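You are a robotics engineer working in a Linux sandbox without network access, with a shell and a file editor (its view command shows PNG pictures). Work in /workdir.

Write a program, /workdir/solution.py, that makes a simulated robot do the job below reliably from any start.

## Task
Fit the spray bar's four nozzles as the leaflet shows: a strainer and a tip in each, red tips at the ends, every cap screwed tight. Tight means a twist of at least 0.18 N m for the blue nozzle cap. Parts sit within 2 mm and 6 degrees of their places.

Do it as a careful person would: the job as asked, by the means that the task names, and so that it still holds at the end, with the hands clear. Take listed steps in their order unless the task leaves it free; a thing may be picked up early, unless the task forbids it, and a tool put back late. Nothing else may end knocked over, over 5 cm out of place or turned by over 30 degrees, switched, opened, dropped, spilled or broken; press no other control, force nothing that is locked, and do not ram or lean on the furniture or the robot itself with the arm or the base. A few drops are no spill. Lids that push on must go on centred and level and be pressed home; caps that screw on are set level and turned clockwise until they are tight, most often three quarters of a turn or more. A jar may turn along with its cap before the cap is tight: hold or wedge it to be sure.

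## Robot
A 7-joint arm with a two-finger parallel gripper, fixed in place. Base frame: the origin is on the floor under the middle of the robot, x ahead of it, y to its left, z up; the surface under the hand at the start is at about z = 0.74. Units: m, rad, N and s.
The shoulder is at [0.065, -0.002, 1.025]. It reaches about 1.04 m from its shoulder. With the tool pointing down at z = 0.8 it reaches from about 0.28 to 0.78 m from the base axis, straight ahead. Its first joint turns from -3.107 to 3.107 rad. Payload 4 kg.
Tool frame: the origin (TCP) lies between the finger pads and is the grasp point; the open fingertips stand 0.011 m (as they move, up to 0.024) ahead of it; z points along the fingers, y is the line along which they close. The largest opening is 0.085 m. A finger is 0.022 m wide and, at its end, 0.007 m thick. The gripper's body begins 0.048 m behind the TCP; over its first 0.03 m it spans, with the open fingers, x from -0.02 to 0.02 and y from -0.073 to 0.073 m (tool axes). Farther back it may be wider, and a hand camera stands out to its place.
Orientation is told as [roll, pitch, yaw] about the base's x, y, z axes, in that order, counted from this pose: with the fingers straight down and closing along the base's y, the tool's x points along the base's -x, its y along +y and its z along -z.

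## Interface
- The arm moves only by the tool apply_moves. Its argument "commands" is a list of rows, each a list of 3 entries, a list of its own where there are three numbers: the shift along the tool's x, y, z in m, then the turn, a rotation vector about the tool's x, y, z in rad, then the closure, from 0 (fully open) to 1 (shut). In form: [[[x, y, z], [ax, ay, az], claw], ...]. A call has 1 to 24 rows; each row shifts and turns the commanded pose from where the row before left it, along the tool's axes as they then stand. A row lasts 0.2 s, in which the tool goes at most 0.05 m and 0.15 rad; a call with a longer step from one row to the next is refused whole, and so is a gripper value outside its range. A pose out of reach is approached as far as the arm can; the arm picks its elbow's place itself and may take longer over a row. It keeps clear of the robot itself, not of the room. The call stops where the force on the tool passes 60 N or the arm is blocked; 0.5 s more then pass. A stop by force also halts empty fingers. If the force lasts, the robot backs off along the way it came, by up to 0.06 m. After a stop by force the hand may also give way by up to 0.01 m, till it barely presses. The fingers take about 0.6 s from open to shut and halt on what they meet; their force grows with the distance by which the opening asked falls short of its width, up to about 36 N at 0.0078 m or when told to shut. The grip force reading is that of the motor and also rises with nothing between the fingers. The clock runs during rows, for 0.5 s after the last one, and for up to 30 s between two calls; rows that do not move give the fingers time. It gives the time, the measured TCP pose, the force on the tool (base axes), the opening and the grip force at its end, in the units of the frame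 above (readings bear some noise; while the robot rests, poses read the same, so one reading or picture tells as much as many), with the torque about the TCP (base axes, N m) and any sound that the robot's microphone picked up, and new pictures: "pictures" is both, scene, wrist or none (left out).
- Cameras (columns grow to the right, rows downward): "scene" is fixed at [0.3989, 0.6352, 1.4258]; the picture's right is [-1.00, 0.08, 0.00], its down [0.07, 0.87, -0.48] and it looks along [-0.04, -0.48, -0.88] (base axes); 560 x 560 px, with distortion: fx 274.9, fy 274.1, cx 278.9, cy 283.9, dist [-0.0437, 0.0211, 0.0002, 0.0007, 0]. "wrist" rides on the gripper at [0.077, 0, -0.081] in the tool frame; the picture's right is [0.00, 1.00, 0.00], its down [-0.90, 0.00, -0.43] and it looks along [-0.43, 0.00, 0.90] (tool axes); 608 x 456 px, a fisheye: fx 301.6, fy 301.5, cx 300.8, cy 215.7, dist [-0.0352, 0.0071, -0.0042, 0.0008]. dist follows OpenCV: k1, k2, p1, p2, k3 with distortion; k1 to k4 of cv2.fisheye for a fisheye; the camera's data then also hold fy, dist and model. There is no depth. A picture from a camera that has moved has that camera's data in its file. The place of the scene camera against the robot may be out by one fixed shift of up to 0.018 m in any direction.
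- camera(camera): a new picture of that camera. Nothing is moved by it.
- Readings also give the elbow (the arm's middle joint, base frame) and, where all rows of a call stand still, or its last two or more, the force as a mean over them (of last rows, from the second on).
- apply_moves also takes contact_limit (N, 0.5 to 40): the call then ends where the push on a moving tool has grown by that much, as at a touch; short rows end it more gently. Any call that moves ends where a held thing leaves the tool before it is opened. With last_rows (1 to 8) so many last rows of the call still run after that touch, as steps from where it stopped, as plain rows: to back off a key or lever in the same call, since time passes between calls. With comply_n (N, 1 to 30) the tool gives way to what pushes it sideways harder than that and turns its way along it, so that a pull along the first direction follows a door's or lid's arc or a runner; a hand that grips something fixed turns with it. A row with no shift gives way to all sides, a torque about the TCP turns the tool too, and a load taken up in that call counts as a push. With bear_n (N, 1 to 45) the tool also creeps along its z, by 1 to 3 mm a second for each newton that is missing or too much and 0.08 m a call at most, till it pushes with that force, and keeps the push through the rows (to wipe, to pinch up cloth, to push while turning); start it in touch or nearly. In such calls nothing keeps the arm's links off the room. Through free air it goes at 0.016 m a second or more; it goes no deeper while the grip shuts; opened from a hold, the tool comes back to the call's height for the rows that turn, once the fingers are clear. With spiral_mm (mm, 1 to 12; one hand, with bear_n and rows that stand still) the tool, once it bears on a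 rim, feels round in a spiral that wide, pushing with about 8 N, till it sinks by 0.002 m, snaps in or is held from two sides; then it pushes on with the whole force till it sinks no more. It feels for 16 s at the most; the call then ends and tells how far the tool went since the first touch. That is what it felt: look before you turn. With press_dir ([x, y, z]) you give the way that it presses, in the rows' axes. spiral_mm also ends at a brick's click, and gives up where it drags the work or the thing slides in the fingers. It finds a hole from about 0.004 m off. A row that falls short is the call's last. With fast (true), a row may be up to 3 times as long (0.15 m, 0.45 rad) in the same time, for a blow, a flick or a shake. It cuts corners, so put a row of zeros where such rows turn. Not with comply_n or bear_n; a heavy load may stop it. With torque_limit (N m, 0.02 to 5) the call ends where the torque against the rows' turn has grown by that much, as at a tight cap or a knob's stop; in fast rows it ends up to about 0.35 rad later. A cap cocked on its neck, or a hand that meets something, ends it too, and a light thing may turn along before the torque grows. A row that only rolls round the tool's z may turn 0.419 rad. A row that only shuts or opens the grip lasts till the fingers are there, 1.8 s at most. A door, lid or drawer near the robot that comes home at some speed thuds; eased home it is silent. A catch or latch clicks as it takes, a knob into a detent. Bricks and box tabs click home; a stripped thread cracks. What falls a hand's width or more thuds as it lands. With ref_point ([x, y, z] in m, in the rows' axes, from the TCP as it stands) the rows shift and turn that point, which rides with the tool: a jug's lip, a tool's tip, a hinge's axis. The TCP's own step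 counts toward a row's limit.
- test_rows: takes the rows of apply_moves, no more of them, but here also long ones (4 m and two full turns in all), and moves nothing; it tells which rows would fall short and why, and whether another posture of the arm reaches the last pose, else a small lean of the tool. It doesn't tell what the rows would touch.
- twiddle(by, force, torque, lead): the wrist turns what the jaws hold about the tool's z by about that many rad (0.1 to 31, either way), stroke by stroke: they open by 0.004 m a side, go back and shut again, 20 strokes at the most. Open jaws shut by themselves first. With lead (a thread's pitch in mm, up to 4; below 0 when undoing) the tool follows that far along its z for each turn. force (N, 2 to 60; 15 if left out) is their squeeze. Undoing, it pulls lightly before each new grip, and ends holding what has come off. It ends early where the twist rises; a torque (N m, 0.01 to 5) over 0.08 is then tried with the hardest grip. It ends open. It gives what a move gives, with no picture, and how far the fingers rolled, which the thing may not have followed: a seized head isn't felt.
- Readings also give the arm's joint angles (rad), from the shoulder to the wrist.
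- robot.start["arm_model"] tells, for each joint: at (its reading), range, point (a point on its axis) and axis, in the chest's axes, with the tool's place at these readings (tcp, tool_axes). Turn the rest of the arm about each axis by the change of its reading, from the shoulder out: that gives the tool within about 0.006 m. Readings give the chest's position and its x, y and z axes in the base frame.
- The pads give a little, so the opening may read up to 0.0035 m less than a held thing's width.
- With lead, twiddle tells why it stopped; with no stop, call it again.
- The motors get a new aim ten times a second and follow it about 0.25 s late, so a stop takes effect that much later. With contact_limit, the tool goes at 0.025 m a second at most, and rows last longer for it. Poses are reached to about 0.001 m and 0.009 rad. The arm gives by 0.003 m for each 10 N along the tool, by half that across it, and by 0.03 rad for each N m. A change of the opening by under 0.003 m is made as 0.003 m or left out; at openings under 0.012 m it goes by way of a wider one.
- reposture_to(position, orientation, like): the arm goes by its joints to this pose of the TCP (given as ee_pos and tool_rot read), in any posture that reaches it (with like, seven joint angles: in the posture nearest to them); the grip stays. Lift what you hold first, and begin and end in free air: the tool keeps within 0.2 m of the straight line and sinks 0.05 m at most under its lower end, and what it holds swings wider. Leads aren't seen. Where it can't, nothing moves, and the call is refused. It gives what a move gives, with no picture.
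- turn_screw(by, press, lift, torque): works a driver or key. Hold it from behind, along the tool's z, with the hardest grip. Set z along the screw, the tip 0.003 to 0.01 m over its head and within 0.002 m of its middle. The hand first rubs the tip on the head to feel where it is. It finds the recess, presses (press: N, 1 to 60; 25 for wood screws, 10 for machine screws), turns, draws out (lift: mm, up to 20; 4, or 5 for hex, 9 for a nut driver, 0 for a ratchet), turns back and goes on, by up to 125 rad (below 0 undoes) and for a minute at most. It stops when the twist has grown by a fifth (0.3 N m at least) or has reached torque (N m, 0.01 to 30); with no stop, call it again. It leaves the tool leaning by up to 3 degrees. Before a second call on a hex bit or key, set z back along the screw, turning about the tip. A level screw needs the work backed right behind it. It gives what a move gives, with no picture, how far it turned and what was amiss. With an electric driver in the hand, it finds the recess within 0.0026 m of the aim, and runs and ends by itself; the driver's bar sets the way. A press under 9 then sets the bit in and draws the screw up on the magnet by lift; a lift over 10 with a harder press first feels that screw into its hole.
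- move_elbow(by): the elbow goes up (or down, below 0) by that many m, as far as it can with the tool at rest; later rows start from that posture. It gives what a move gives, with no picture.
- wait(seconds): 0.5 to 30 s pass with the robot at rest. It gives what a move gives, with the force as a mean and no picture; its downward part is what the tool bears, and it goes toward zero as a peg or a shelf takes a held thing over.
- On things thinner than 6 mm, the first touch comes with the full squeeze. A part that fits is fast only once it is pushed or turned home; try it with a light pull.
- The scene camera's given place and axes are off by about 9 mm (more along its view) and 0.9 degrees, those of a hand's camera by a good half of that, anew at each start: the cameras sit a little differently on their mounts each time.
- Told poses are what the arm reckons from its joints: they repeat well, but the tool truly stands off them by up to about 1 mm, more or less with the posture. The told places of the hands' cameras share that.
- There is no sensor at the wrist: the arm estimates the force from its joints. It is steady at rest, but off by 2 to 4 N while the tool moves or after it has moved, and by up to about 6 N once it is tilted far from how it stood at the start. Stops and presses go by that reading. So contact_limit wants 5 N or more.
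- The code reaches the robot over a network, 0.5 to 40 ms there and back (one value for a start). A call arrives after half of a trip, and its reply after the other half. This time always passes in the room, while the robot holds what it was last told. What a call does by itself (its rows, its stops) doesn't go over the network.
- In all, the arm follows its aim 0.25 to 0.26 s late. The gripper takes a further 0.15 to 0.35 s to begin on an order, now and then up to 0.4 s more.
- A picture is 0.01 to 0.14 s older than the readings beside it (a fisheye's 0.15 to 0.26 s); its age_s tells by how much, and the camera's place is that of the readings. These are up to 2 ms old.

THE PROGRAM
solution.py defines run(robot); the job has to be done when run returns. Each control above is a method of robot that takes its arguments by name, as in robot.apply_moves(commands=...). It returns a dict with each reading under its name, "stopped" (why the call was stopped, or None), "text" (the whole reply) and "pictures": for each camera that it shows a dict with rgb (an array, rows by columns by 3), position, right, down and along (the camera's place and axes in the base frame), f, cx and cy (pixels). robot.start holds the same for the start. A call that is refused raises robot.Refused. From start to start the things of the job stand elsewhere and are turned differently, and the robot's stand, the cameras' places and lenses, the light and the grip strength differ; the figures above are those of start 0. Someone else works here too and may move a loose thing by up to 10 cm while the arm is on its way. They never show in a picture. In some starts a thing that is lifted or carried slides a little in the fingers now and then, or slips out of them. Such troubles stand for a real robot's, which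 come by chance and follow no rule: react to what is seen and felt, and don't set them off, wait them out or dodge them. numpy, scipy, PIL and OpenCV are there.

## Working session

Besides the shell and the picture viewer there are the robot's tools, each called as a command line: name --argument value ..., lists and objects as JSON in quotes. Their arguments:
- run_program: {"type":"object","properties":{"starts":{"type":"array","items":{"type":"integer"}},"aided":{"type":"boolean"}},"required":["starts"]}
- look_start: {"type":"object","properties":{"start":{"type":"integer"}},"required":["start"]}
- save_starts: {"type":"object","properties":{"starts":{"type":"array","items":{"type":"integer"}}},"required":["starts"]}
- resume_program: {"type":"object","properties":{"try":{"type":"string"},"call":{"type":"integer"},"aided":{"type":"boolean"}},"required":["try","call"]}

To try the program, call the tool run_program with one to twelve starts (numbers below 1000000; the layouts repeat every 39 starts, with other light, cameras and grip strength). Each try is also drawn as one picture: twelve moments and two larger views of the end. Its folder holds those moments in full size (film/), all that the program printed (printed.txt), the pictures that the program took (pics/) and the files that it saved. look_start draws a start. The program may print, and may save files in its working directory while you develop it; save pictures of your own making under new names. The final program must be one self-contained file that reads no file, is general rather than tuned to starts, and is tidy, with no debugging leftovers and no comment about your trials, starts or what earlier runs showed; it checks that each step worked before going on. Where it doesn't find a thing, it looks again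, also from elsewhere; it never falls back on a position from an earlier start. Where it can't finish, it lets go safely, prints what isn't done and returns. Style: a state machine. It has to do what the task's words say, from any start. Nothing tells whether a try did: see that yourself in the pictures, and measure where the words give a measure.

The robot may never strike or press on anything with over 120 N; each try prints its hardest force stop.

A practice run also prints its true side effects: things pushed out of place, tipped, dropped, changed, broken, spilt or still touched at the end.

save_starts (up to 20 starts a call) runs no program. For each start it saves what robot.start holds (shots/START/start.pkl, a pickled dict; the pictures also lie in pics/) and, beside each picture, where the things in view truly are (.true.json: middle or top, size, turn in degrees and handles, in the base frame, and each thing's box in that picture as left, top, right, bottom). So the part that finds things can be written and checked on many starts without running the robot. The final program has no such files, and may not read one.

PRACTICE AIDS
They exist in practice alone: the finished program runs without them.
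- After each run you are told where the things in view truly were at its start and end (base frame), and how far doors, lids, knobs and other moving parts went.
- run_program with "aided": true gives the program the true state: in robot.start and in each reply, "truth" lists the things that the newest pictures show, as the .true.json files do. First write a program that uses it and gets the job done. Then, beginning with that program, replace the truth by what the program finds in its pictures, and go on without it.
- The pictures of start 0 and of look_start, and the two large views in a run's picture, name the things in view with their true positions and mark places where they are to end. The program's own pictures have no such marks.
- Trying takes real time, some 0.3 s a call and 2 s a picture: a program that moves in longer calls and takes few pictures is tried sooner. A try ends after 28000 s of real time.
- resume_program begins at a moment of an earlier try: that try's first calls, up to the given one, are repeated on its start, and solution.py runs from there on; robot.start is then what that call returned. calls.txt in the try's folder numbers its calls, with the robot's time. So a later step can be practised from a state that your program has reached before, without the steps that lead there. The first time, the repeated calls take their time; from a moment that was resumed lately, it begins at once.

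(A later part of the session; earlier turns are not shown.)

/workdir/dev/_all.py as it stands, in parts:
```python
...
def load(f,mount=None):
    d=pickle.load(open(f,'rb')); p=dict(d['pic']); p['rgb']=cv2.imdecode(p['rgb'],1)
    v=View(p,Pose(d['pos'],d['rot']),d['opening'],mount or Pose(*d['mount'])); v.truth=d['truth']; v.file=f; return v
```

```bash
cd /workdir && cat src/42_parts.py src/45_plan.py
```

```text
# ---------------------------------------------------------------- loose parts

def shows_colour(kind, rgb):
    """Where a picture has the colour of a tip or a cap."""
    shares = rgb / (rgb.sum(axis=-1, keepdims=True) + 30)
    tints = {other: shares @ np.array(other.tint, np.float32) for other in (RED_TIP, YELLOW_TIP, CAP)}
    return (tints[kind] > 0.13) & (tints[kind] >= np.maximum.reduce(list(tints.values())))


def patches(plan, mask, least, widest):
    """The middles of the patches with this area (mm²) at least and this width (mm) at most."""
    count, labels, stats, _ = cv2.connectedComponentsWithStats((mask & plan.valid).astype(np.uint8))
    return [plan.points[labels == label].mean(axis=0) for label in range(1, count)
            if stats[label, cv2.CC_STAT_AREA] >= least and stats[label, 2:4].max() <= widest]


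def white_spots(plan):
    """Where strainers may stand or lie: small patches that are whiter than the board and their surround."""
    grey, green = plan.rgb.min(axis=2), is_green(plan.rgb)
    around = cv2.morphologyEx(grey, cv2.MORPH_OPEN, disc(10))
    board = np.median(plan.rgb[green, 1]) if green.any() else 0
    white = (grey > around + np.minimum(0.25 * around, 0.6 * (255 - around))) & (grey > min(1.15 * board, 235))
    return patches(plan, cv2.morphologyEx((white & ~green).astype(np.uint8), cv2.MORPH_CLOSE, disc(2)) > 0, 30, 45)


def slide_over(part, view, reach):
    """Moves a part on its level, by up to `reach`, to where the picture shows its edges best."""
    outline = Outline(part, view)
    if not outline.visible:
        return Part(part.kind, part.foot, part.axis)
    steps = np.arange(0, reach * view.focal[0] / norm(part.middle - view.eye), 1.7)
    steps = np.r_[-steps[:0:-1], steps]
    shifts = np.stack(np.meshgrid(steps, steps), axis=-1).reshape(-1, 2)
    response = outline.response(shifts)
    middle = view.on_level(view.project(part.middle) + shifts[response.argmax()], part.middle[2])
    return Part(part.kind, part.foot + middle - part.middle, part.axis, response.max())


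def slide_along(part, eye, view):
    """Moves a part along the line of sight from `eye` to where another picture shows its edges best."""
    outline = Outline(part, view)
    if not outline.visible:
        return part
    moves = np.outer(np.arange(-14, 18, 0.7) * MM, unit(eye - part.middle))
    response = outline.response(view.project(part.middle + moves) - view.project(part.middle))
    return Part(part.kind, part.foot + moves[response.argmax()], part.axis)


def identify(kind, point, views):
    """The pose of a part that best explains what these pictures show near a point of the first."""
    eye, half = views[0].eye, kind.shape.length / 2
    guesses = []
    for tilt in kind.rests:
        for azimuth in np.arange(0, 360, 20 if np.sin(tilt) > 0.1 else 360) * DEG:
            axis = heading(azimuth, tilt)
            z = BOARD_Z - 2 * MM + kind.shape.drop(tilt) + half * axis[2]
            middle = eye + (point - eye) * (z - eye[2]) / (point[2] - eye[2])
            guesses.append(slide_over(Part(kind, middle - half * axis, axis), views[0], 1.1 * half))
    guesses = sorted(guesses, key=lambda part: -part.score)[:6]
    if len(views) > 1:
        guesses = [slide_along(part, eye, views[1]) for part in guesses]
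    return max((fit(part, views, (3, 2.5, 2, 1.5, 1.2), (4, 4, 4)) for part in guesses), key=lambda part: part.score)


def spot_parts(view, bar, kinds):
    """The loose parts of these kinds that a picture shows, roughly placed."""
    plan = Plan(view, at_height(view.eye, BOARD_Z + 12 * MM), 1.2 * (view.eye[2] - BOARD_Z))
    parts = []
    for kind in kinds:
        points = white_spots(plan) if kind is STRAINER else patches(plan, shows_colour(kind, plan.rgb), 100, 90)
        for point in points:
            if bar.hides(point, view.eye):
                continue
            part = identify(kind, point, [view]) if kind is STRAINER else Part(kind, point - 12 * MM * Z, Z, 1.0)
            if part.score > 0.5:
                parts.append(part)
    return parts


# ---------------------------------------------------------------- planning

class Reach:
    """Which tool poses the arm takes with its elbow up and some play left in each joint."""

    def __init__(self, start):
        model = start["arm_model"]
        chest = Pose(np.array(start["chest position"]), np.array(start["chest axes"]).T)
        self.shoulder, elbow, wrist = chest.out(np.array(model["point"]))[1:6:2]
        self.upper, self.fore = norm(elbow - self.shoulder), norm(wrist - elbow)
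        self.hand = norm(chest.out(np.array(model["tcp"])) - wrist)
        self.elbow_limit, self.wrist_limit = model["range"][3][1], model["range"][5][1]

    def allows(self, pose):
        span = pose.pos - self.hand * pose.rot[:, 2] - self.shoulder
        bend = np.arccos(np.clip((span @ span - self.upper ** 2 - self.fore ** 2) / (2 * self.upper * self.fore), -1, 1))
        dip = np.arctan2(self.upper * np.sin(bend), self.fore + self.upper * np.cos(bend))
        forearm = heading(bearing(span), angle_between(span, Z) + dip)
        return (0.5 < bend < self.elbow_limit - 0.06 and abs(pose.twist) < 2.3 and norm(flat(span)) > 0.12
                and 0.3 < angle_between(forearm, pose.rot[:, 2]) < self.wrist_limit - 0.12)

    def allows_from_above(self, pose):
        return self.allows(pose) and self.allows(Pose(at_height(pose.pos, max(pose.pos[2], TRAVEL_Z)), pose.rot))


def tall_things(view, bar):
    """Points on the large things, such as the leaflet, that stand behind the bar."""
    cell = 6 * MM
    plan = Plan(view, at_height(bar.frame.pos, BENCH_Z), 0.6, cell)
    behind = plan.valid & (bar.frame.into(plan.points)[..., 1] > 60 * MM) & ~is_green(plan.rgb)
    warmth = (plan.rgb[..., 0] - plan.rgb[..., 2]) / (plan.rgb.sum(axis=2) + 30)
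    paper = behind & (warmth > np.percentile(warmth[behind], 15) + 0.025)
    paper = cv2.morphologyEx(cv2.morphologyEx(paper.astype(np.uint8), cv2.MORPH_CLOSE, disc(3)), cv2.MORPH_OPEN, disc(4))
    height = np.minimum(3.5 * cell * cv2.distanceTransform(paper | ~plan.valid, cv2.DIST_L2, 3), 0.27)
    return (plan.points + height[..., None] * Z)[paper > 0]


def clearance(obstacles, pose, opening):
    """How far the hand stays from these points."""
    local = pose.into(obstacles)
    local = local[(np.abs(local[:, :2]) < 0.13).all(axis=1) & (local[:, 2] < 50 * MM)]
    boxes = hand_boxes(opening)
    return box_distance(local[:, None], boxes[:, 0], boxes[:, 1]).min(initial=25 * MM)


def lowest_of_hand(pose, opening):
    boxes = hand_boxes(opening)
    return pose.pos[2] + np.minimum(boxes[:, 0] * pose.rot[2], boxes[:, 1] * pose.rot[2]).sum(axis=1).min()


def bar_points(bar):
    steps = np.arange(-0.2, 0.2, 4 * MM)
    points = bar.frame.out(steps[:, None, None] * X + steps[None, :, None] * Y).reshape(-1, 3)
    points[:, 2] = bar.height(points)
    return points[points[:, 2] > 0]


class Surround:
    """What stands around a loose part, and where the board near it is bare."""
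    CELL = 2 * MM

    def __init__(self, part, views, others, bar, fixed):
        plans = [Plan(view, at_height(part.middle, BOARD_Z), 0.4, self.CELL) for view in views]
        points = plans[0].points
        green = np.any([is_green(plan.rgb) & plan.valid for plan in plans], axis=0).astype(np.uint8)
        board = np.zeros_like(green)
        wide = cv2.findNonZero(cv2.morphologyEx(green, cv2.MORPH_OPEN, disc(8)))
        if wide is not None:
            cv2.fillConvexPoly(board, cv2.convexHull(wide), 1)
        fittings = cv2.erode(board, disc(3)) > cv2.dilate(green, disc(1))
        points[..., 2] = bar.board_z + np.select([fittings, board > 0], [12 * MM, 0], BENCH_Z - BOARD_Z)
        along = np.clip((points - part.foot) @ part.axis, 0, part.kind.shape.length)
        own = norm(flat(points - part.foot - along[..., None] * part.axis)) < part.kind.shape.radius + 3 * MM
        points[own, 2] = np.minimum(points[own, 2], bar.board_z)
        for other in others:
            shape = other.kind.shape
            if norm(flat(other.middle - part.middle)) > 12 * MM:
                near = norm(flat(points - other.middle)) < max(shape.radius, 0.42 * shape.length) + 2 * MM
                points[near, 2] = bar.board_z + shape.length + 2 * MM
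        self.points, self.fixed, self.board_z = points, fixed, bar.board_z
        self.bare = self.CELL * cv2.distanceTransform((green | own) & board, cv2.DIST_L2, 3)

    def obstacles(self, centre, floor):
        """The points over a floor that matter near a place: all close by, fewer farther off."""
        fine, coarse = self.points.reshape(-1, 3), self.points[::3, ::3].reshape(-1, 3)
        points = np.vstack([fine[norm(flat(fine - centre)) < 35 * MM], coarse, self.fixed])
        return points[(points[:, 2] > floor + 2.5 * MM) & (norm(flat(points - centre)) < 0.3)]

    def bare_spots(self):
        """Places on the board with room all round, the roomiest first."""
        spots = []
        points, bare = self.points[::5, ::5].reshape(-1, 3), self.bare[::5, ::5].ravel()
        for index in np.argsort(-bare)[:np.sum(bare > 24 * MM)]:
            if all(norm(points[index] - spot) > 45 * MM for spot in spots):
                spots.append(points[index])
        return spots[:16]


@dataclass
class Grasp:
    """A way to hold a part; with a landing, the pose in which it is to be set down again."""
    side: float
    lean: float
    height: float           # of the pinched place on the part
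    width: float
    shift: float = 0.0      # of the pads along their width
    spare: float = 14 * MM  # by which the fingers are opened wider than the part
    landing: Pose = None

    DEPTH = 4.5 * MM        # by which the fingertips pass the pinched place

    @property
    def opening(self):
        return self.width + self.spare

    def pose(self, part):
        rot = tool_rot(self.side, self.lean)
        return Pose(part.at(self.height) + rot @ [self.shift, 0, self.DEPTH - fingertip_reach(self.width)], rot)

    def room(self, pose, obstacles, floor):
        """The hand's clearance at a pose; below zero if it would touch the floor."""
        if lowest_of_hand(pose, self.width) < floor + 0.8 * MM:
            return -1.0
        return min(clearance(obstacles, pose, self.opening),
                   clearance(obstacles, pose, self.width + self.spare / 3) + 2 * MM)


SIDES = np.arange(0, 360, 15) * DEG


def plan_upright_grasp(part, surround, reach, shunned):
    """The roomiest grasp on a standing part, with the hand as upright as the arm allows."""
    kind, obstacles = part.kind, surround.obstacles(part.middle, part.lowest)
    best, merit = None, 0.0
    for lean, spare, side in product(np.array([0, 12, -12, 22, -22, 32, 42]) * DEG, (14 * MM, 8 * MM), SIDES):
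        grasp = Grasp(side, lean, kind.pinch, kind.width, 5 * MM * np.sin(lean), spare)
        pose = grasp.pose(part)
        cost = 0.2 * MM * abs(lean) / DEG + 0.4 * MM * abs(pose.twist) + 4 * MM * (spare < 10 * MM) + shunned(grasp)
        if 9 * MM - cost > merit or best is None:
            room = grasp.room(pose, obstacles, part.lowest) if reach.allows_from_above(pose) else -1.0
            if room > 0 and (best is None or min(room, 9 * MM) - cost > merit):
                best, merit = grasp, min(room, 9 * MM) - cost
    return best


def plan_landing(part, grasp, lean, surround, reach):
    """A pose with this lean in which the hand can set a part down on the bare board."""
    held = part.into(grasp.pose(part))
    for spot in surround.bare_spots():
        if not all(reach.allows_from_above(Pose(spot + step * unit(flat(spot)), tool_rot(bearing(spot))))
                   for step in (-40 * MM, 40 * MM)):
            continue
        obstacles = None
        for side in sorted(SIDES, key=lambda side: abs(wrap(side - bearing(spot)))):
            carried = held.out_of(Pose(np.zeros(3), tool_rot(side, lean)))
            pose = Pose(at_height(spot - carried.middle, surround.board_z - carried.lowest), tool_rot(side, lean))
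            if lowest_of_hand(pose, grasp.width) < surround.board_z - 0.2 * MM:
                return None
            if reach.allows_from_above(pose):
                obstacles = surround.obstacles(spot, surround.board_z) if obstacles is None else obstacles
                if clearance(obstacles, pose, grasp.opening) > 7 * MM:
                    return pose
    return None


def plan_righting(part, surround, reach, shunned):
    """A grasp on a tilted part and a landing that leave it nearer to standing,
    or else merely move it to where there is room for that."""
    kind, obstacles = part.kind, surround.obstacles(part.middle, part.lowest)
    aims = [rest for rest in kind.rests if rest < part.tilt - kind.plumb / 2]
    azimuths = [bearing(part.axis)] if np.sin(part.tilt) > np.sin(kind.plumb) else SIDES[:12:3]
    options = []
    for azimuth, way, lean, shift, spare in product(azimuths, (1, -1), np.arange(-35, 51, 5) * DEG,
                                                    np.array([-5, -2.5, 0, 2.5, 5]) * MM, (14 * MM, 8 * MM)):
        grasp = Grasp(azimuth + (way < 0) * np.pi, lean, kind.waist, 2 * kind.shape.radius, shift, spare)
        cost = abs(lean) + 60 * abs(shift) + 0.5 * (spare < 10 * MM) + 200 * shunned(grasp)
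        for aim in aims + [part.tilt]:
            new_lean = lean + way * (part.tilt - aim)
            if -42 * DEG < new_lean < 66 * DEG:
                options.append((cost + 0.5 * new_lean ** 2 + 4 * aim, grasp, new_lean))
    for least in (3 * MM, 0.3 * MM):
        for _, grasp, new_lean in sorted(options, key=lambda option: option[0]):
            pose = grasp.pose(part)
            if reach.allows_from_above(pose) and grasp.room(pose, obstacles, part.lowest) > least:
                grasp.landing = plan_landing(part, grasp, new_lean, surround, reach)
                if grasp.landing:
                    return grasp
    return None
```

```bash
cd /workdir && cat src/50_arm.py dev/hook.py dev/ld.py dev/exp3.py dev/t_plan.py
```

```text
# ---------------------------------------------------------------- moving

class Arm:
    """Turns poses into the robot's rows and keeps track of the pose last commanded."""

    def __init__(self, robot):
        self.robot = robot
        self.reading = robot.start
        self.aim = self.pose
        self.claw = 0.0
        self.mount = NOMINAL_MOUNT

    @property
    def pose(self):
        rot = Rotation.from_euler("xyz", self.reading["tool_rot"]).as_matrix() @ FINGERS_DOWN
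        return Pose(np.array(self.reading["ee_pos"], float), rot)

    @property
    def opening(self):
        return self.reading["width"]

    def note(self, reading):
        """Takes over the readings of a call that chose its own way."""
        self.reading = reading
        self.aim = self.pose

    def rows(self, start, goal, pace):
        spin = rotvec(start.rot.T @ goal.rot)
        shift = goal.pos - start.pos
        count = int(np.ceil(max(norm(shift) / pace, norm(spin) / 0.14) - 1e-3))
        return [[(shift @ start.rot @ turn(spin * i / count) / count).tolist(), (spin / count).tolist(), self.claw]
                for i in range(count)]

    def still(self, count):
        return [[[0, 0, 0], [0, 0, 0], self.claw]] * count

    def move(self, *goals, pace=35 * MM, **options):
        """Goes straight from pose to pose; False if it was stopped on the way."""
        rows = [row for start, goal in zip((self.aim,) + goals, goals) for row in self.rows(start, goal, pace)]
        rows += self.still(1)
        for first in range(0, len(rows), 24):
            self.reading = self.robot.apply_moves(commands=rows[first:first + 24], pictures="none", **options)
            if self.reading["stopped"]:
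                self.aim = self.pose
                return False
        goal, pose = goals[-1], self.pose
        self.aim = Pose(goal.pos if norm(goal.pos - pose.pos) < 1.3 * MM else pose.pos,
                        goal.rot if norm(rotvec(goal.rot.T @ pose.rot)) < 0.6 * DEG else pose.rot)
        return True

    def settle(self, goal, tolerance=1.0 * MM):
        """Corrects the pose by the readings until it is at the goal."""
        for _ in range(5):
            if norm(self.pose.pos - goal.pos) < tolerance and norm(rotvec(goal.rot.T @ self.pose.rot)) < 0.6 * DEG:
                return True
            self.aim = Pose(self.pose.pos, self.aim.rot)
            self.move(goal)
        return norm(self.pose.pos - goal.pos) < 2 * MM

    def unwind(self, goal):
        """Goes to a pose in the plain posture: elbow up, nothing rolled but the hand."""
        self.note(self.robot.reposture_to(
            position=goal.pos.tolist(),
            orientation=Rotation.from_matrix(goal.rot @ FINGERS_DOWN).as_euler("xyz").tolist(),
            like=[float(bearing(goal.pos)), 0.5, 0.0, 1.3, 0.0, 1.3, float(goal.twist)]))

    @staticmethod
    def arc(start, goal):
        """Poses along a straight line on which the hand turns the way that its last joint allows."""
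        poses = []
        for share in np.linspace(0, 1, 2 + int(abs(goal.twist - start.twist)))[1:]:
            pos = start.pos + share * (goal.pos - start.pos)
            fingers = unit(start.rot[:, 2] + share * (goal.rot[:, 2] - start.rot[:, 2]))
            side = bearing(pos) + start.twist + share * (goal.twist - start.twist)
            poses.append(Pose(pos, swing(-Z, fingers) @ tool_rot(side)))
        return poses

    def grip(self, opening):
        self.claw = float(np.clip(1 - opening / FULL_OPENING, 0, 1))
        self.reading = self.robot.apply_moves(commands=self.still(2), pictures="none")

    def look(self):
        self.reading = self.robot.apply_moves(commands=self.still(1), pictures="wrist")
        return self.view()

    def view(self):
        return View(self.reading["pictures"]["wrist"], self.pose, self.opening, self.mount)


import pickle
np.set_printoptions(precision=2,suppress=True,linewidth=200)
def draw(view,parts,half=60,sc=3):
    im=cv2.resize(view.rgb[:,:,::-1].clip(0,255).astype(np.uint8),None,fx=sc,fy=sc,interpolation=cv2.INTER_CUBIC); allp=[]
    for p in parts:
        P,T,O,sil,hole=p.kind.shape.edges(p.foot,p.axis,view.eye); k=view.shows(P)&(sil|hole); uv=view.project(P); allp.append(uv)
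        for q in uv[k]: cv2.circle(im,tuple(np.round((q+.5)*sc-.5).astype(int).tolist()),1,(255,0,255) if p.kind is not RED_TIP else (255,255,0),-1)
    if not half: return im
    a=np.vstack(allp); m=((a.max(0)+a.min(0))/2).astype(int); m=np.clip(m,half,[608-half,456-half])
    return im[(m[1]-half)*sc:(m[1]+half)*sc,(m[0]-half)*sc:(m[0]+half)*sc]
def show(p): return 'None' if p is None else '%s foot %s tilt %.1f az %.0f sc %.2f'%(p.kind.name,p.foot*1000,p.tilt/DEG,bearing(p.axis)/DEG,p.score)
def say(a,tag): r=a.reading; print(tag,np.array(r['ee_pos'])*1000,'F',r['wrist_force'],'T',r['torque'],'w',r['width'],r['grasp_force'],'stop:',r['stopped'],'t',r['clock'])
def brief(r): return [l for l in r['text'].split('\n') if l.split(':')[0] not in('elbow','chest position','chest axes','truth') and len(l)<400]
TAG=['']; NV=[0]
_view=Arm.view
def _saving_view(self):
    v=_view(self); NV[0]+=1; p=dict(self.reading['pictures']['wrist']); p['rgb']=cv2.imencode('.png',p['rgb'])[1]
    pickle.dump(dict(pic=p,pos=v.tool.pos,rot=v.tool.rot,opening=v.opening,mount=(self.mount.pos,self.mount.rot),truth=self.reading.get('truth'),clock=self.reading['clock']),open('v%03d_%s.pkl'%(NV[0],TAG[0]),'wb'))
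    v.n=NV[0]
    return v
Arm.view=_saving_view
def load(f,mount=None):
    d=pickle.load(open(f,'rb')); p=dict(d['pic']); p['rgb']=cv2.imdecode(p['rgb'],1)
    v=View(p,Pose(d['pos'],d['rot']),d['opening'],mount or Pose(*d['mount'])); v.truth=d['truth']; v.file=f; return v
import sys,glob,os,importlib.util
sys.path.insert(0,'/workdir')
src=''.join(open(f).read() for f in sorted(glob.glob('/workdir/src/*.py')))+open('/workdir/dev/hook.py').read()
open('/workdir/dev/_all.py','w').write(src)
from _all import *
import _all
def cal(run):
    d=pickle.load(open(run+'/cal.pkl','rb')); return Pose(*d['mount']),Bar(*d['bar'])
def bgr(v): return v.rgb[:,:,::-1].clip(0,255).astype(np.uint8)
def sheet(ims,cols,out='dev/v/a.png'):
    ims=list(ims)
    while len(ims)%cols: ims.append(ims[0]*0)
    cv2.imwrite(out,np.vstack([np.hstack(ims[i:i+cols]) for i in range(0,len(ims),cols)]))
def travel(a,goal,bar=None):
    def back(p):
        if bar is None: return p
        return p.shifted(-max(bar.frame.into(p.pos)[1]+.02,0)*bar.frame.rot[:,1])
    up=Pose(at_height(a.aim.pos,max(a.aim.pos[2],TRAVEL_Z)),a.aim.rot); a.move(up)
    over=Pose(at_height(goal.pos,max(goal.pos[2],TRAVEL_Z)),goal.rot); up=a.aim
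    if norm(rotvec(up.rot.T@goal.rot))>.2: a.move(back(up),*a.arc(back(up),back(over)),over)
    else: a.move(over)
    if goal.pos[2]<TRAVEL_Z: a.move(goal)
    ok=a.settle(goal,2*MM)
    if not ok: say(a,'NOT THERE %s'%(goal.pos*1000))
def front(robot):
    a=Arm(robot); TAG[0]='start'; v=a.view(); m=board_middle(v); print('board',m)
    TAG[0]='over'
    for k in range(3):
        g=viewpoint(m,.44,bearing(m)); print('goal',g.pos)
        if k==0: a.move(Pose(at_height(a.aim.pos,1.1),a.aim.rot)); a.unwind(g)
        else: a.move(*a.arc(a.aim,g))
        say(a,'over'); v=a.look(); spots=find_bores(v,m,.42); bar=bar_through(spots[:30]); print(len(spots),'spots',bar and (bar.frame.pos,bar.azimuth/DEG))
        if bar: break
        m=board_middle(v)
    views=[v]; sights=[sight_mouths(v,bar,30*MM)]; TAG[0]='cal'
    for (u,side,lean,h) in ((-45,0,0,75),(-45,-90,0,45),(45,-90,25,60),(45,-130,0,45),(45,0,-20,60),(45,90,0,45),(-45,90,25,60),(-45,130,0,45)):
        R=tool_rot(bar.outward+side*DEG,lean*DEG); g=Pose(bar.frame.out(np.array([u*MM,0,0]))-(h+20)*MM*R[:,2],R)
        if abs(g.twist)>2.7: print('skip'); continue
        travel(a,g); v=a.look(); views.append(v); sights.append(sight_mouths(v,bar,30*MM))
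        a.mount,bar,res=calibrate(views,sights,bar)
        print(list(sights[-1]),(a.mount.pos-NOMINAL_MOUNT.pos)*1000,rotvec(NOMINAL_MOUNT.rot.T@a.mount.rot)*1000,bar.frame.pos*1000,'%.2f res %.2f'%(bar.azimuth/DEG,res),a.reading['joint angles'],a.reading['clock'])
    pickle.dump(dict(mount=(a.mount.pos,a.mount.rot),bar=(bar.frame.pos,bar.azimuth)),open('cal.pkl','wb'))
    return a,bar,views
def things(v):
    t=v.get('truth'); return t['things'] if isinstance(t,dict) else t
def run(robot):
    a,bar,views=front(robot); known={}
    TAG[0]='survey'
    for u in (-.29,0,.29):
        travel(a,viewpoint(bar.frame.out(np.array([u,-.09,-.08])),.33,bar.outward),bar); a.look()
        for t in things(a.reading):
            if any(k in t['name'] for k in('strainer','tip','cap')): known[(t['name'],tuple(np.round(t['centre'],2)))]=t
    for i,t in enumerate(sorted(known.values(),key=lambda t:-bar.frame.into(np.array(t['centre']))[0])):
        c=np.array(t['centre']); loc=bar.frame.into(c); side=bar.outward
        if loc[1]>0: side+=np.pi/2*(1 if loc[0]<0 else -1)
        R=tool_rot(side); print(i,t['name'],c,t['tilt'],loc*1000)
        TAG[0]='A%d'%i; travel(a,Pose(at_height(c,.88)-.077*R[:,0],R),bar); a.look()
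        a.grip(.05); TAG[0]='B%d'%i; a.move(Pose(at_height(c,.88),R),Pose(at_height(c,.82),R),contact_limit=10) if abs(loc[1])>.075 or abs(loc[0])>.25 else a.move(Pose(at_height(c,.87),R)); a.look()
        a.grip(.085)
    a.move(a.aim.shifted(.1*Z)); print(a.reading['clock'])
import sys,time; sys.path.insert(0,'dev')
from ld import *
ims=[]
KINDS=(STRAINER,RED_TIP,YELLOW_TIP,CAP)
for s in (5,29,13):
    mount,bar=cal(f'runs/010_start{s}'); reach=Reach(pickle.load(open(f'shots/{s}/start.pkl','rb')))
    S=[load(f) for f in sorted(glob.glob(f'runs/010_start{s}/v*survey.pkl'))]
    over=load(glob.glob(f'runs/010_start{s}/v*over.pkl')[0],mount)
    tall=tall_things(over,bar); fixed=np.vstack([tall,bar_points(bar)]); L=bar.frame.into(tall); print(len(tall),len(fixed))
    im=bgr(over).copy()
    for p in over.project(tall*[1,1,0]+[0,0,.74])[::3]: cv2.circle(im,p.astype(int).tolist(),1,(255,0,255),-1)
    ims.append(im)
    for i in range(12):
        A,B=[load(glob.glob(f'runs/010_start{s}/v*_{t}{i}.pkl')[0]) for t in 'AB']; t0=time.time()
        c=A.tool.pos+.077*A.tool.rot[:,0]; others=spot_parts(A,bar,KINDS if i>7 else KINDS[1:]); p=min(others,key=lambda x:norm(flat(x.middle-c)))
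        q=identify(p.kind,p.middle,[A,B]); t1=time.time()
        sur=Surround(q,[A,B,S[2-i//4]],others,bar,fixed); t2=time.time()
        if q.stands: q=fit(q.upright(),[A,B],(2,1.2,1.2),sway=1e-4); g=plan_upright_grasp(q,sur,reach,lambda g:0)
        else: g=plan_righting(q,sur,reach,lambda g:0)
        if g is None: print(s,i,show(q),'NO PLAN'); continue
        print(s,i,show(q),'| side %.0f lean %.0f shift %.1f spare %.0f room %.1f'%(wrap(g.side-bar.outward)/DEG,g.lean/DEG,g.shift*1e3,g.spare*1e3,1e3*g.room(g.pose(q),sur.obstacles(q.middle,q.lowest),q.lowest)),'%.1f %.1f %.1f'%(t1-t0,t2-t1,time.time()-t2))
        if g.landing:
            h=q.into(g.pose(q)).out_of(g.landing); print('     landing',bar.frame.into(h.middle)*1e3,show(h),'tool z',g.landing.rot[:,2]@bar.frame.rot,'cam up',g.landing.rot[2,0])
            if len(ims)%3: ims.append(cv2.resize(cv2.applyColorMap(np.clip((sur.points[::-1,:,2]-.738)*6000,0,255).astype(np.uint8),cv2.COLORMAP_JET),(608,456)))
    while len(ims)%3: ims.append(im*0)
sheet(ims,3)
```

```bash
cd /workdir && cat dev/lay2.py && python - <<'E'
import json,glob
for s in (0,1,5,9,13,20):
    f=glob.glob(f'shots/{s}/**/*scene*.true.json',recursive=True)[0]
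    d=json.load(open(f)); T=d['things'] if isinstance(d,dict) else d
    if s==9:
        for t in T: print({k:v for k,v in t.items() if k!='box'})
E
ls runs/009_start5 runs/009_start5/film | head -60; tail -30 runs/009_start5/printed.txt | cut -c1-400
```

```text
import pickle,json,numpy as np
for s in range(39):
    T={}
    for c in ['scene','wrist']:
        for t in json.load(open(f'shots/{s}/pics/000_{c}.true.json'))['things']:
            T[(t['name'],tuple(t['centre']))]=t
    bar=[t for t in T.values() if 'grey' in t['name']][0]
    y=np.radians(bar['yaw']); R=np.array([[np.cos(y),np.sin(y)],[-np.sin(y),np.cos(y)]])
    out=[]
    for n in ['strainer','red spray','yellow','blue nozzle']:
        o=[]
        for t in T.values():
            if n in t['name']:
                p=R@(np.array(t['centre'][:2])-bar['centre'][:2])
                f=t['foot_top_z'][0]
                o.append('(%d,%d%s%s)'%(p[0]*1000,p[1]*1000,'' if abs(f-0.746)<5e-4 else ' z%d'%round(f*1000-740),'' if not t['tilt'] else ' T%d'%t['tilt']))
        out.append(n[0]+':'+''.join(o))
    rr=[np.hypot(*t['centre'][:2]) for t in T.values() if 'nozzle' in t['name'] or 'tip' in t['name']]
    print(s,' '.join(out),'r %.2f %.2f'%(min(rr),max(rr)))
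{'name': 'grey spray bar', 'centre': [0.501, 0.386, 0.786], 'size': [0.379, 0.08, 0.08], 'yaw': -46.0, 'tilt': 0, 'foot_top_z': [0.746, 0.826]}
{'name': 'nozzle strainer', 'centre': [0.22, 0.57, 0.761], 'size': [0.02, 0.02, 0.031], 'yaw': -99.0, 'tilt': 0, 'foot_top_z': [0.746, 0.777]}
{'name': 'red spray tip', 'centre': [0.277, 0.378, 0.757], 'size': [0.02, 0.02, 0.023], 'yaw': 119.0, 'tilt': 0, 'foot_top_z': [0.746, 0.769]}
{'name': 'nozzle strainer', 'centre': [0.336, 0.666, 0.761], 'size': [0.02, 0.02, 0.031], 'yaw': 63.0, 'tilt': 0, 'foot_top_z': [0.746, 0.777]}
{'name': 'yellow spray tip', 'centre': [0.373, 0.202, 0.75], 'size': [0.02, 0.02, 0.023], 'yaw': 121.0, 'tilt': 42, 'foot_top_z': [0.734, 0.767]}
{'name': 'nozzle strainer', 'centre': [0.332, 0.464, 0.761], 'size': [0.02, 0.02, 0.031], 'yaw': 135.0, 'tilt': 0, 'foot_top_z': [0.746, 0.777]}
{'name': 'yellow spray tip', 'centre': [0.499, 0.216, 0.757], 'size': [0.02, 0.02, 0.023], 'yaw': 171.0, 'tilt': 0, 'foot_top_z': [0.746, 0.769]}
{'name': 'nozzle strainer', 'centre': [0.323, 0.557, 0.761], 'size': [0.02, 0.02, 0.031], 'yaw': -46.0, 'tilt': 0, 'foot_top_z': [0.746, 0.777]}
{'name': 'red spray tip', 'centre': [0.355, 0.312, 0.757], 'size': [0.02, 0.02, 0.023], 'yaw': 144.0, 'tilt': 0, 'foot_top_z': [0.746, 0.769]}
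{'name': 'blue nozzle cap', 'centre': [0.612, 0.163, 0.755], 'size': [0.032, 0.032, 0.019], 'yaw': -46.0, 'tilt': 0, 'foot_top_z': [0.746, 0.765]}
{'name': 'blue nozzle cap', 'centre': [0.679, 0.061, 0.753], 'size': [0.032, 0.032, 0.019], 'yaw': -159.0, 'tilt': 15, 'foot_top_z': [0.739, 0.768]}
{'name': 'blue nozzle cap', 'centre': [0.674, 0.234, 0.755], 'size': [0.032, 0.032, 0.019], 'yaw': 75.0, 'tilt': 0, 'foot_top_z': [0.746, 0.765]}
{'name': 'blue nozzle cap', 'centre': [0.709, 0.164, 0.755], 'size': [0.032, 0.032, 0.019], 'yaw': -46.0, 'tilt': 0, 'foot_top_z': [0.746, 0.765]}
{'name': 'spray bar kit board', 'centre': [0.46, 0.349, 0.749], 'size': [0.7, 0.3, 0.018], 'yaw': -46.0, 'tilt': 0, 'foot_top_z': [0.74, 0.758]}
runs/009_start5:
calls.txt
film
film.png
pics
printed.txt
sheet.png
solution.py
v01_a.pkl
v02_b.pkl
v03_grip.pkl
v04_hover.pkl
v05_tapped.pkl
v06_spiral.pkl
v07_placed.pkl
v08_a.pkl
v09_b.pkl
v10_grip.pkl
v11_hover.pkl
v12_tapped.pkl
v13_spiral.pkl
v14_placed.pkl
v15_a.pkl
v16_b.pkl
v17_grip.pkl
v18_hover.pkl
v19_tapped.pkl
v20_spiral.pkl
v21_placed.pkl

runs/009_start5/film:
00_0s.png
01_19s.png
02_36s.png
03_52s.png
04_67s.png
05_89s.png
06_113s.png
07_134s.png
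08_169s.png
09_200s.png
10_236s.png
11_308s.png
   free red tip foot [ 0.28 -0.22 35.11] tilt 179.7 az 70 sc 0.02
placed red tip foot [463.88 422.5  820.86] tilt 0.0 az 138 sc 0.05
cap foot [661.87 123.02 746.05] tilt 0.0 az 46 sc 0.85
down [656.3 116.7 769.9] F [0.1, 0.8, 1.5] T [-0.11, -0.03, -0.03] w 0.0541 0.1 stop: None t 184.0
grip [656.3 116.7 770. ] F [0.0, 0.8, 1.6] T [-0.1, -0.09, -0.04] w 0.0316 22.7 stop: None t 185.5
pred cap foot [ 8.34 -0.83 23.97] tilt 179.8 az 51 sc 0.85 
seen cap foot [ 8.06 -0.05 23.99] tilt 179.8 az 51 sc 0.83
held cap foot [ 8.05  0.02 24.  ] tilt 179.8 az 50 sc 0.68
   free cap foot [ 7.61  0.04 25.39] tilt 177.1 az 180 sc 0.81
target red tip foot [465.37 423.26 820.86] tilt 0.0 az 67 sc 0.13
(0, 0) before [-0.84  2.37] after [-0.13  2.26] lag 0.6 dF [-2.83  0.42 -9.  ]
(0.6, 0.6) before [0.01 3.22] after [0.41 3.1 ] lag 0.8 dF [-2.9   0.21 -9.2 ]
(-0.6, -0.6) before [-1.05  2.02] after [-0.01  1.91] lag 0.9 dF [-0.92 -0.07 -8.4 ]
(1, 0) before [0.72 1.81] after [1.12 1.83] lag 0.7 dF [-2.97  0.28 -9.1 ]
(-1, 0) before [-0.84  2.09] after [-0.5   1.97] lag 0.8 dF [-1.34  0.21 -8.1 ]
(0, 1) before [-0.41  3.2 ] after [0.2  3.11] lag 0.7 dF [-1.13 -0.   -8.4 ]
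(0, -1) before [-0.69  0.93] after [-0.43  1.01] lag -3.5 dF [ 0.07  0.35 -3.3 ]
(1, 1) before [0.15 3.34] after [0.93 3.32] lag 0.6 dF [-2.83  0.28 -9.1 ]
(-1, 1) before [-1.4  3.2] after [-0.86  3.18] lag 0.6 dF [-1.34  0.35 -8.5 ]
(0, 2) before [-0.2   4.14] after [0.23 4.02] lag 0.6 dF [-3.11  0.14 -8.9 ]
(0, -2) before [-0.41  0.09] after [-0.13  0.09] lag -3.4 dF [-1.77  0.49 -3.7 ]
(2, 0) before [2.13 2.35] after [2.47 2.26] lag 0.7 dF [-0.99  0.14 -8.6 ]
(-2, 0) before [-2.18  2.3 ] after [-1.59  2.12] lag 0.6 dF [-1.56 -0.   -8.6 ]
held cap foot [ 7.94  0.04 24.  ] tilt 179.8 az 51 sc 0.72
   free cap foot [ 7.59  0.16 25.25] tilt 176.8 az -175 sc 0.81
['clock: 253.1', 'ee_pos: [0.4579, 0.4165, 0.8444]', 'tool_rot: [0.012, 0.002, -2.379]', 'wrist_force: [0.8, -0.2, 0.5]', 'mean force: [-0.96, -0.78, 7.49]', 'torque: [0.08, 0.18, -0.12]', 'width: 0.0313', 'grasp_force: 22.5', "joints allow a turn about the tool's z of: [3.665, -3.665]", 'the tool went since the first touch: [-0.0046, 0.0004, -0.0086]', 'stopped in row 3: it sank and bears again, 
held cap foot [ 7.28  0.12 23.97] tilt 179.8 az 55 sc 0.88
   free cap foot [ 7.87  0.09 23.35] tilt 179.3 az 150 sc 0.90
['clock: 304.6', 'ee_pos: [0.4645, 0.4227, 0.8415]', 'tool_rot: [-0.004, 0.005, 1.319]', 'wrist_force: [0.8, -0.1, -0.2]', 'mean force: [0.84, -0.07, -0.17]', 'torque: [0.0, 0.19, -0.12]', 'width: 0.0473', 'grasp_force: 0.1', 'joint angles: [1.063, 0.873, 0.508, 1.265, -0.421, 1.112, -2.344]', 'fingers rolled: 12.008', 'strokes: 5']
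placed cap foot [464.83 423.31 816.93] tilt 0.0 az 110 sc 0.85
```

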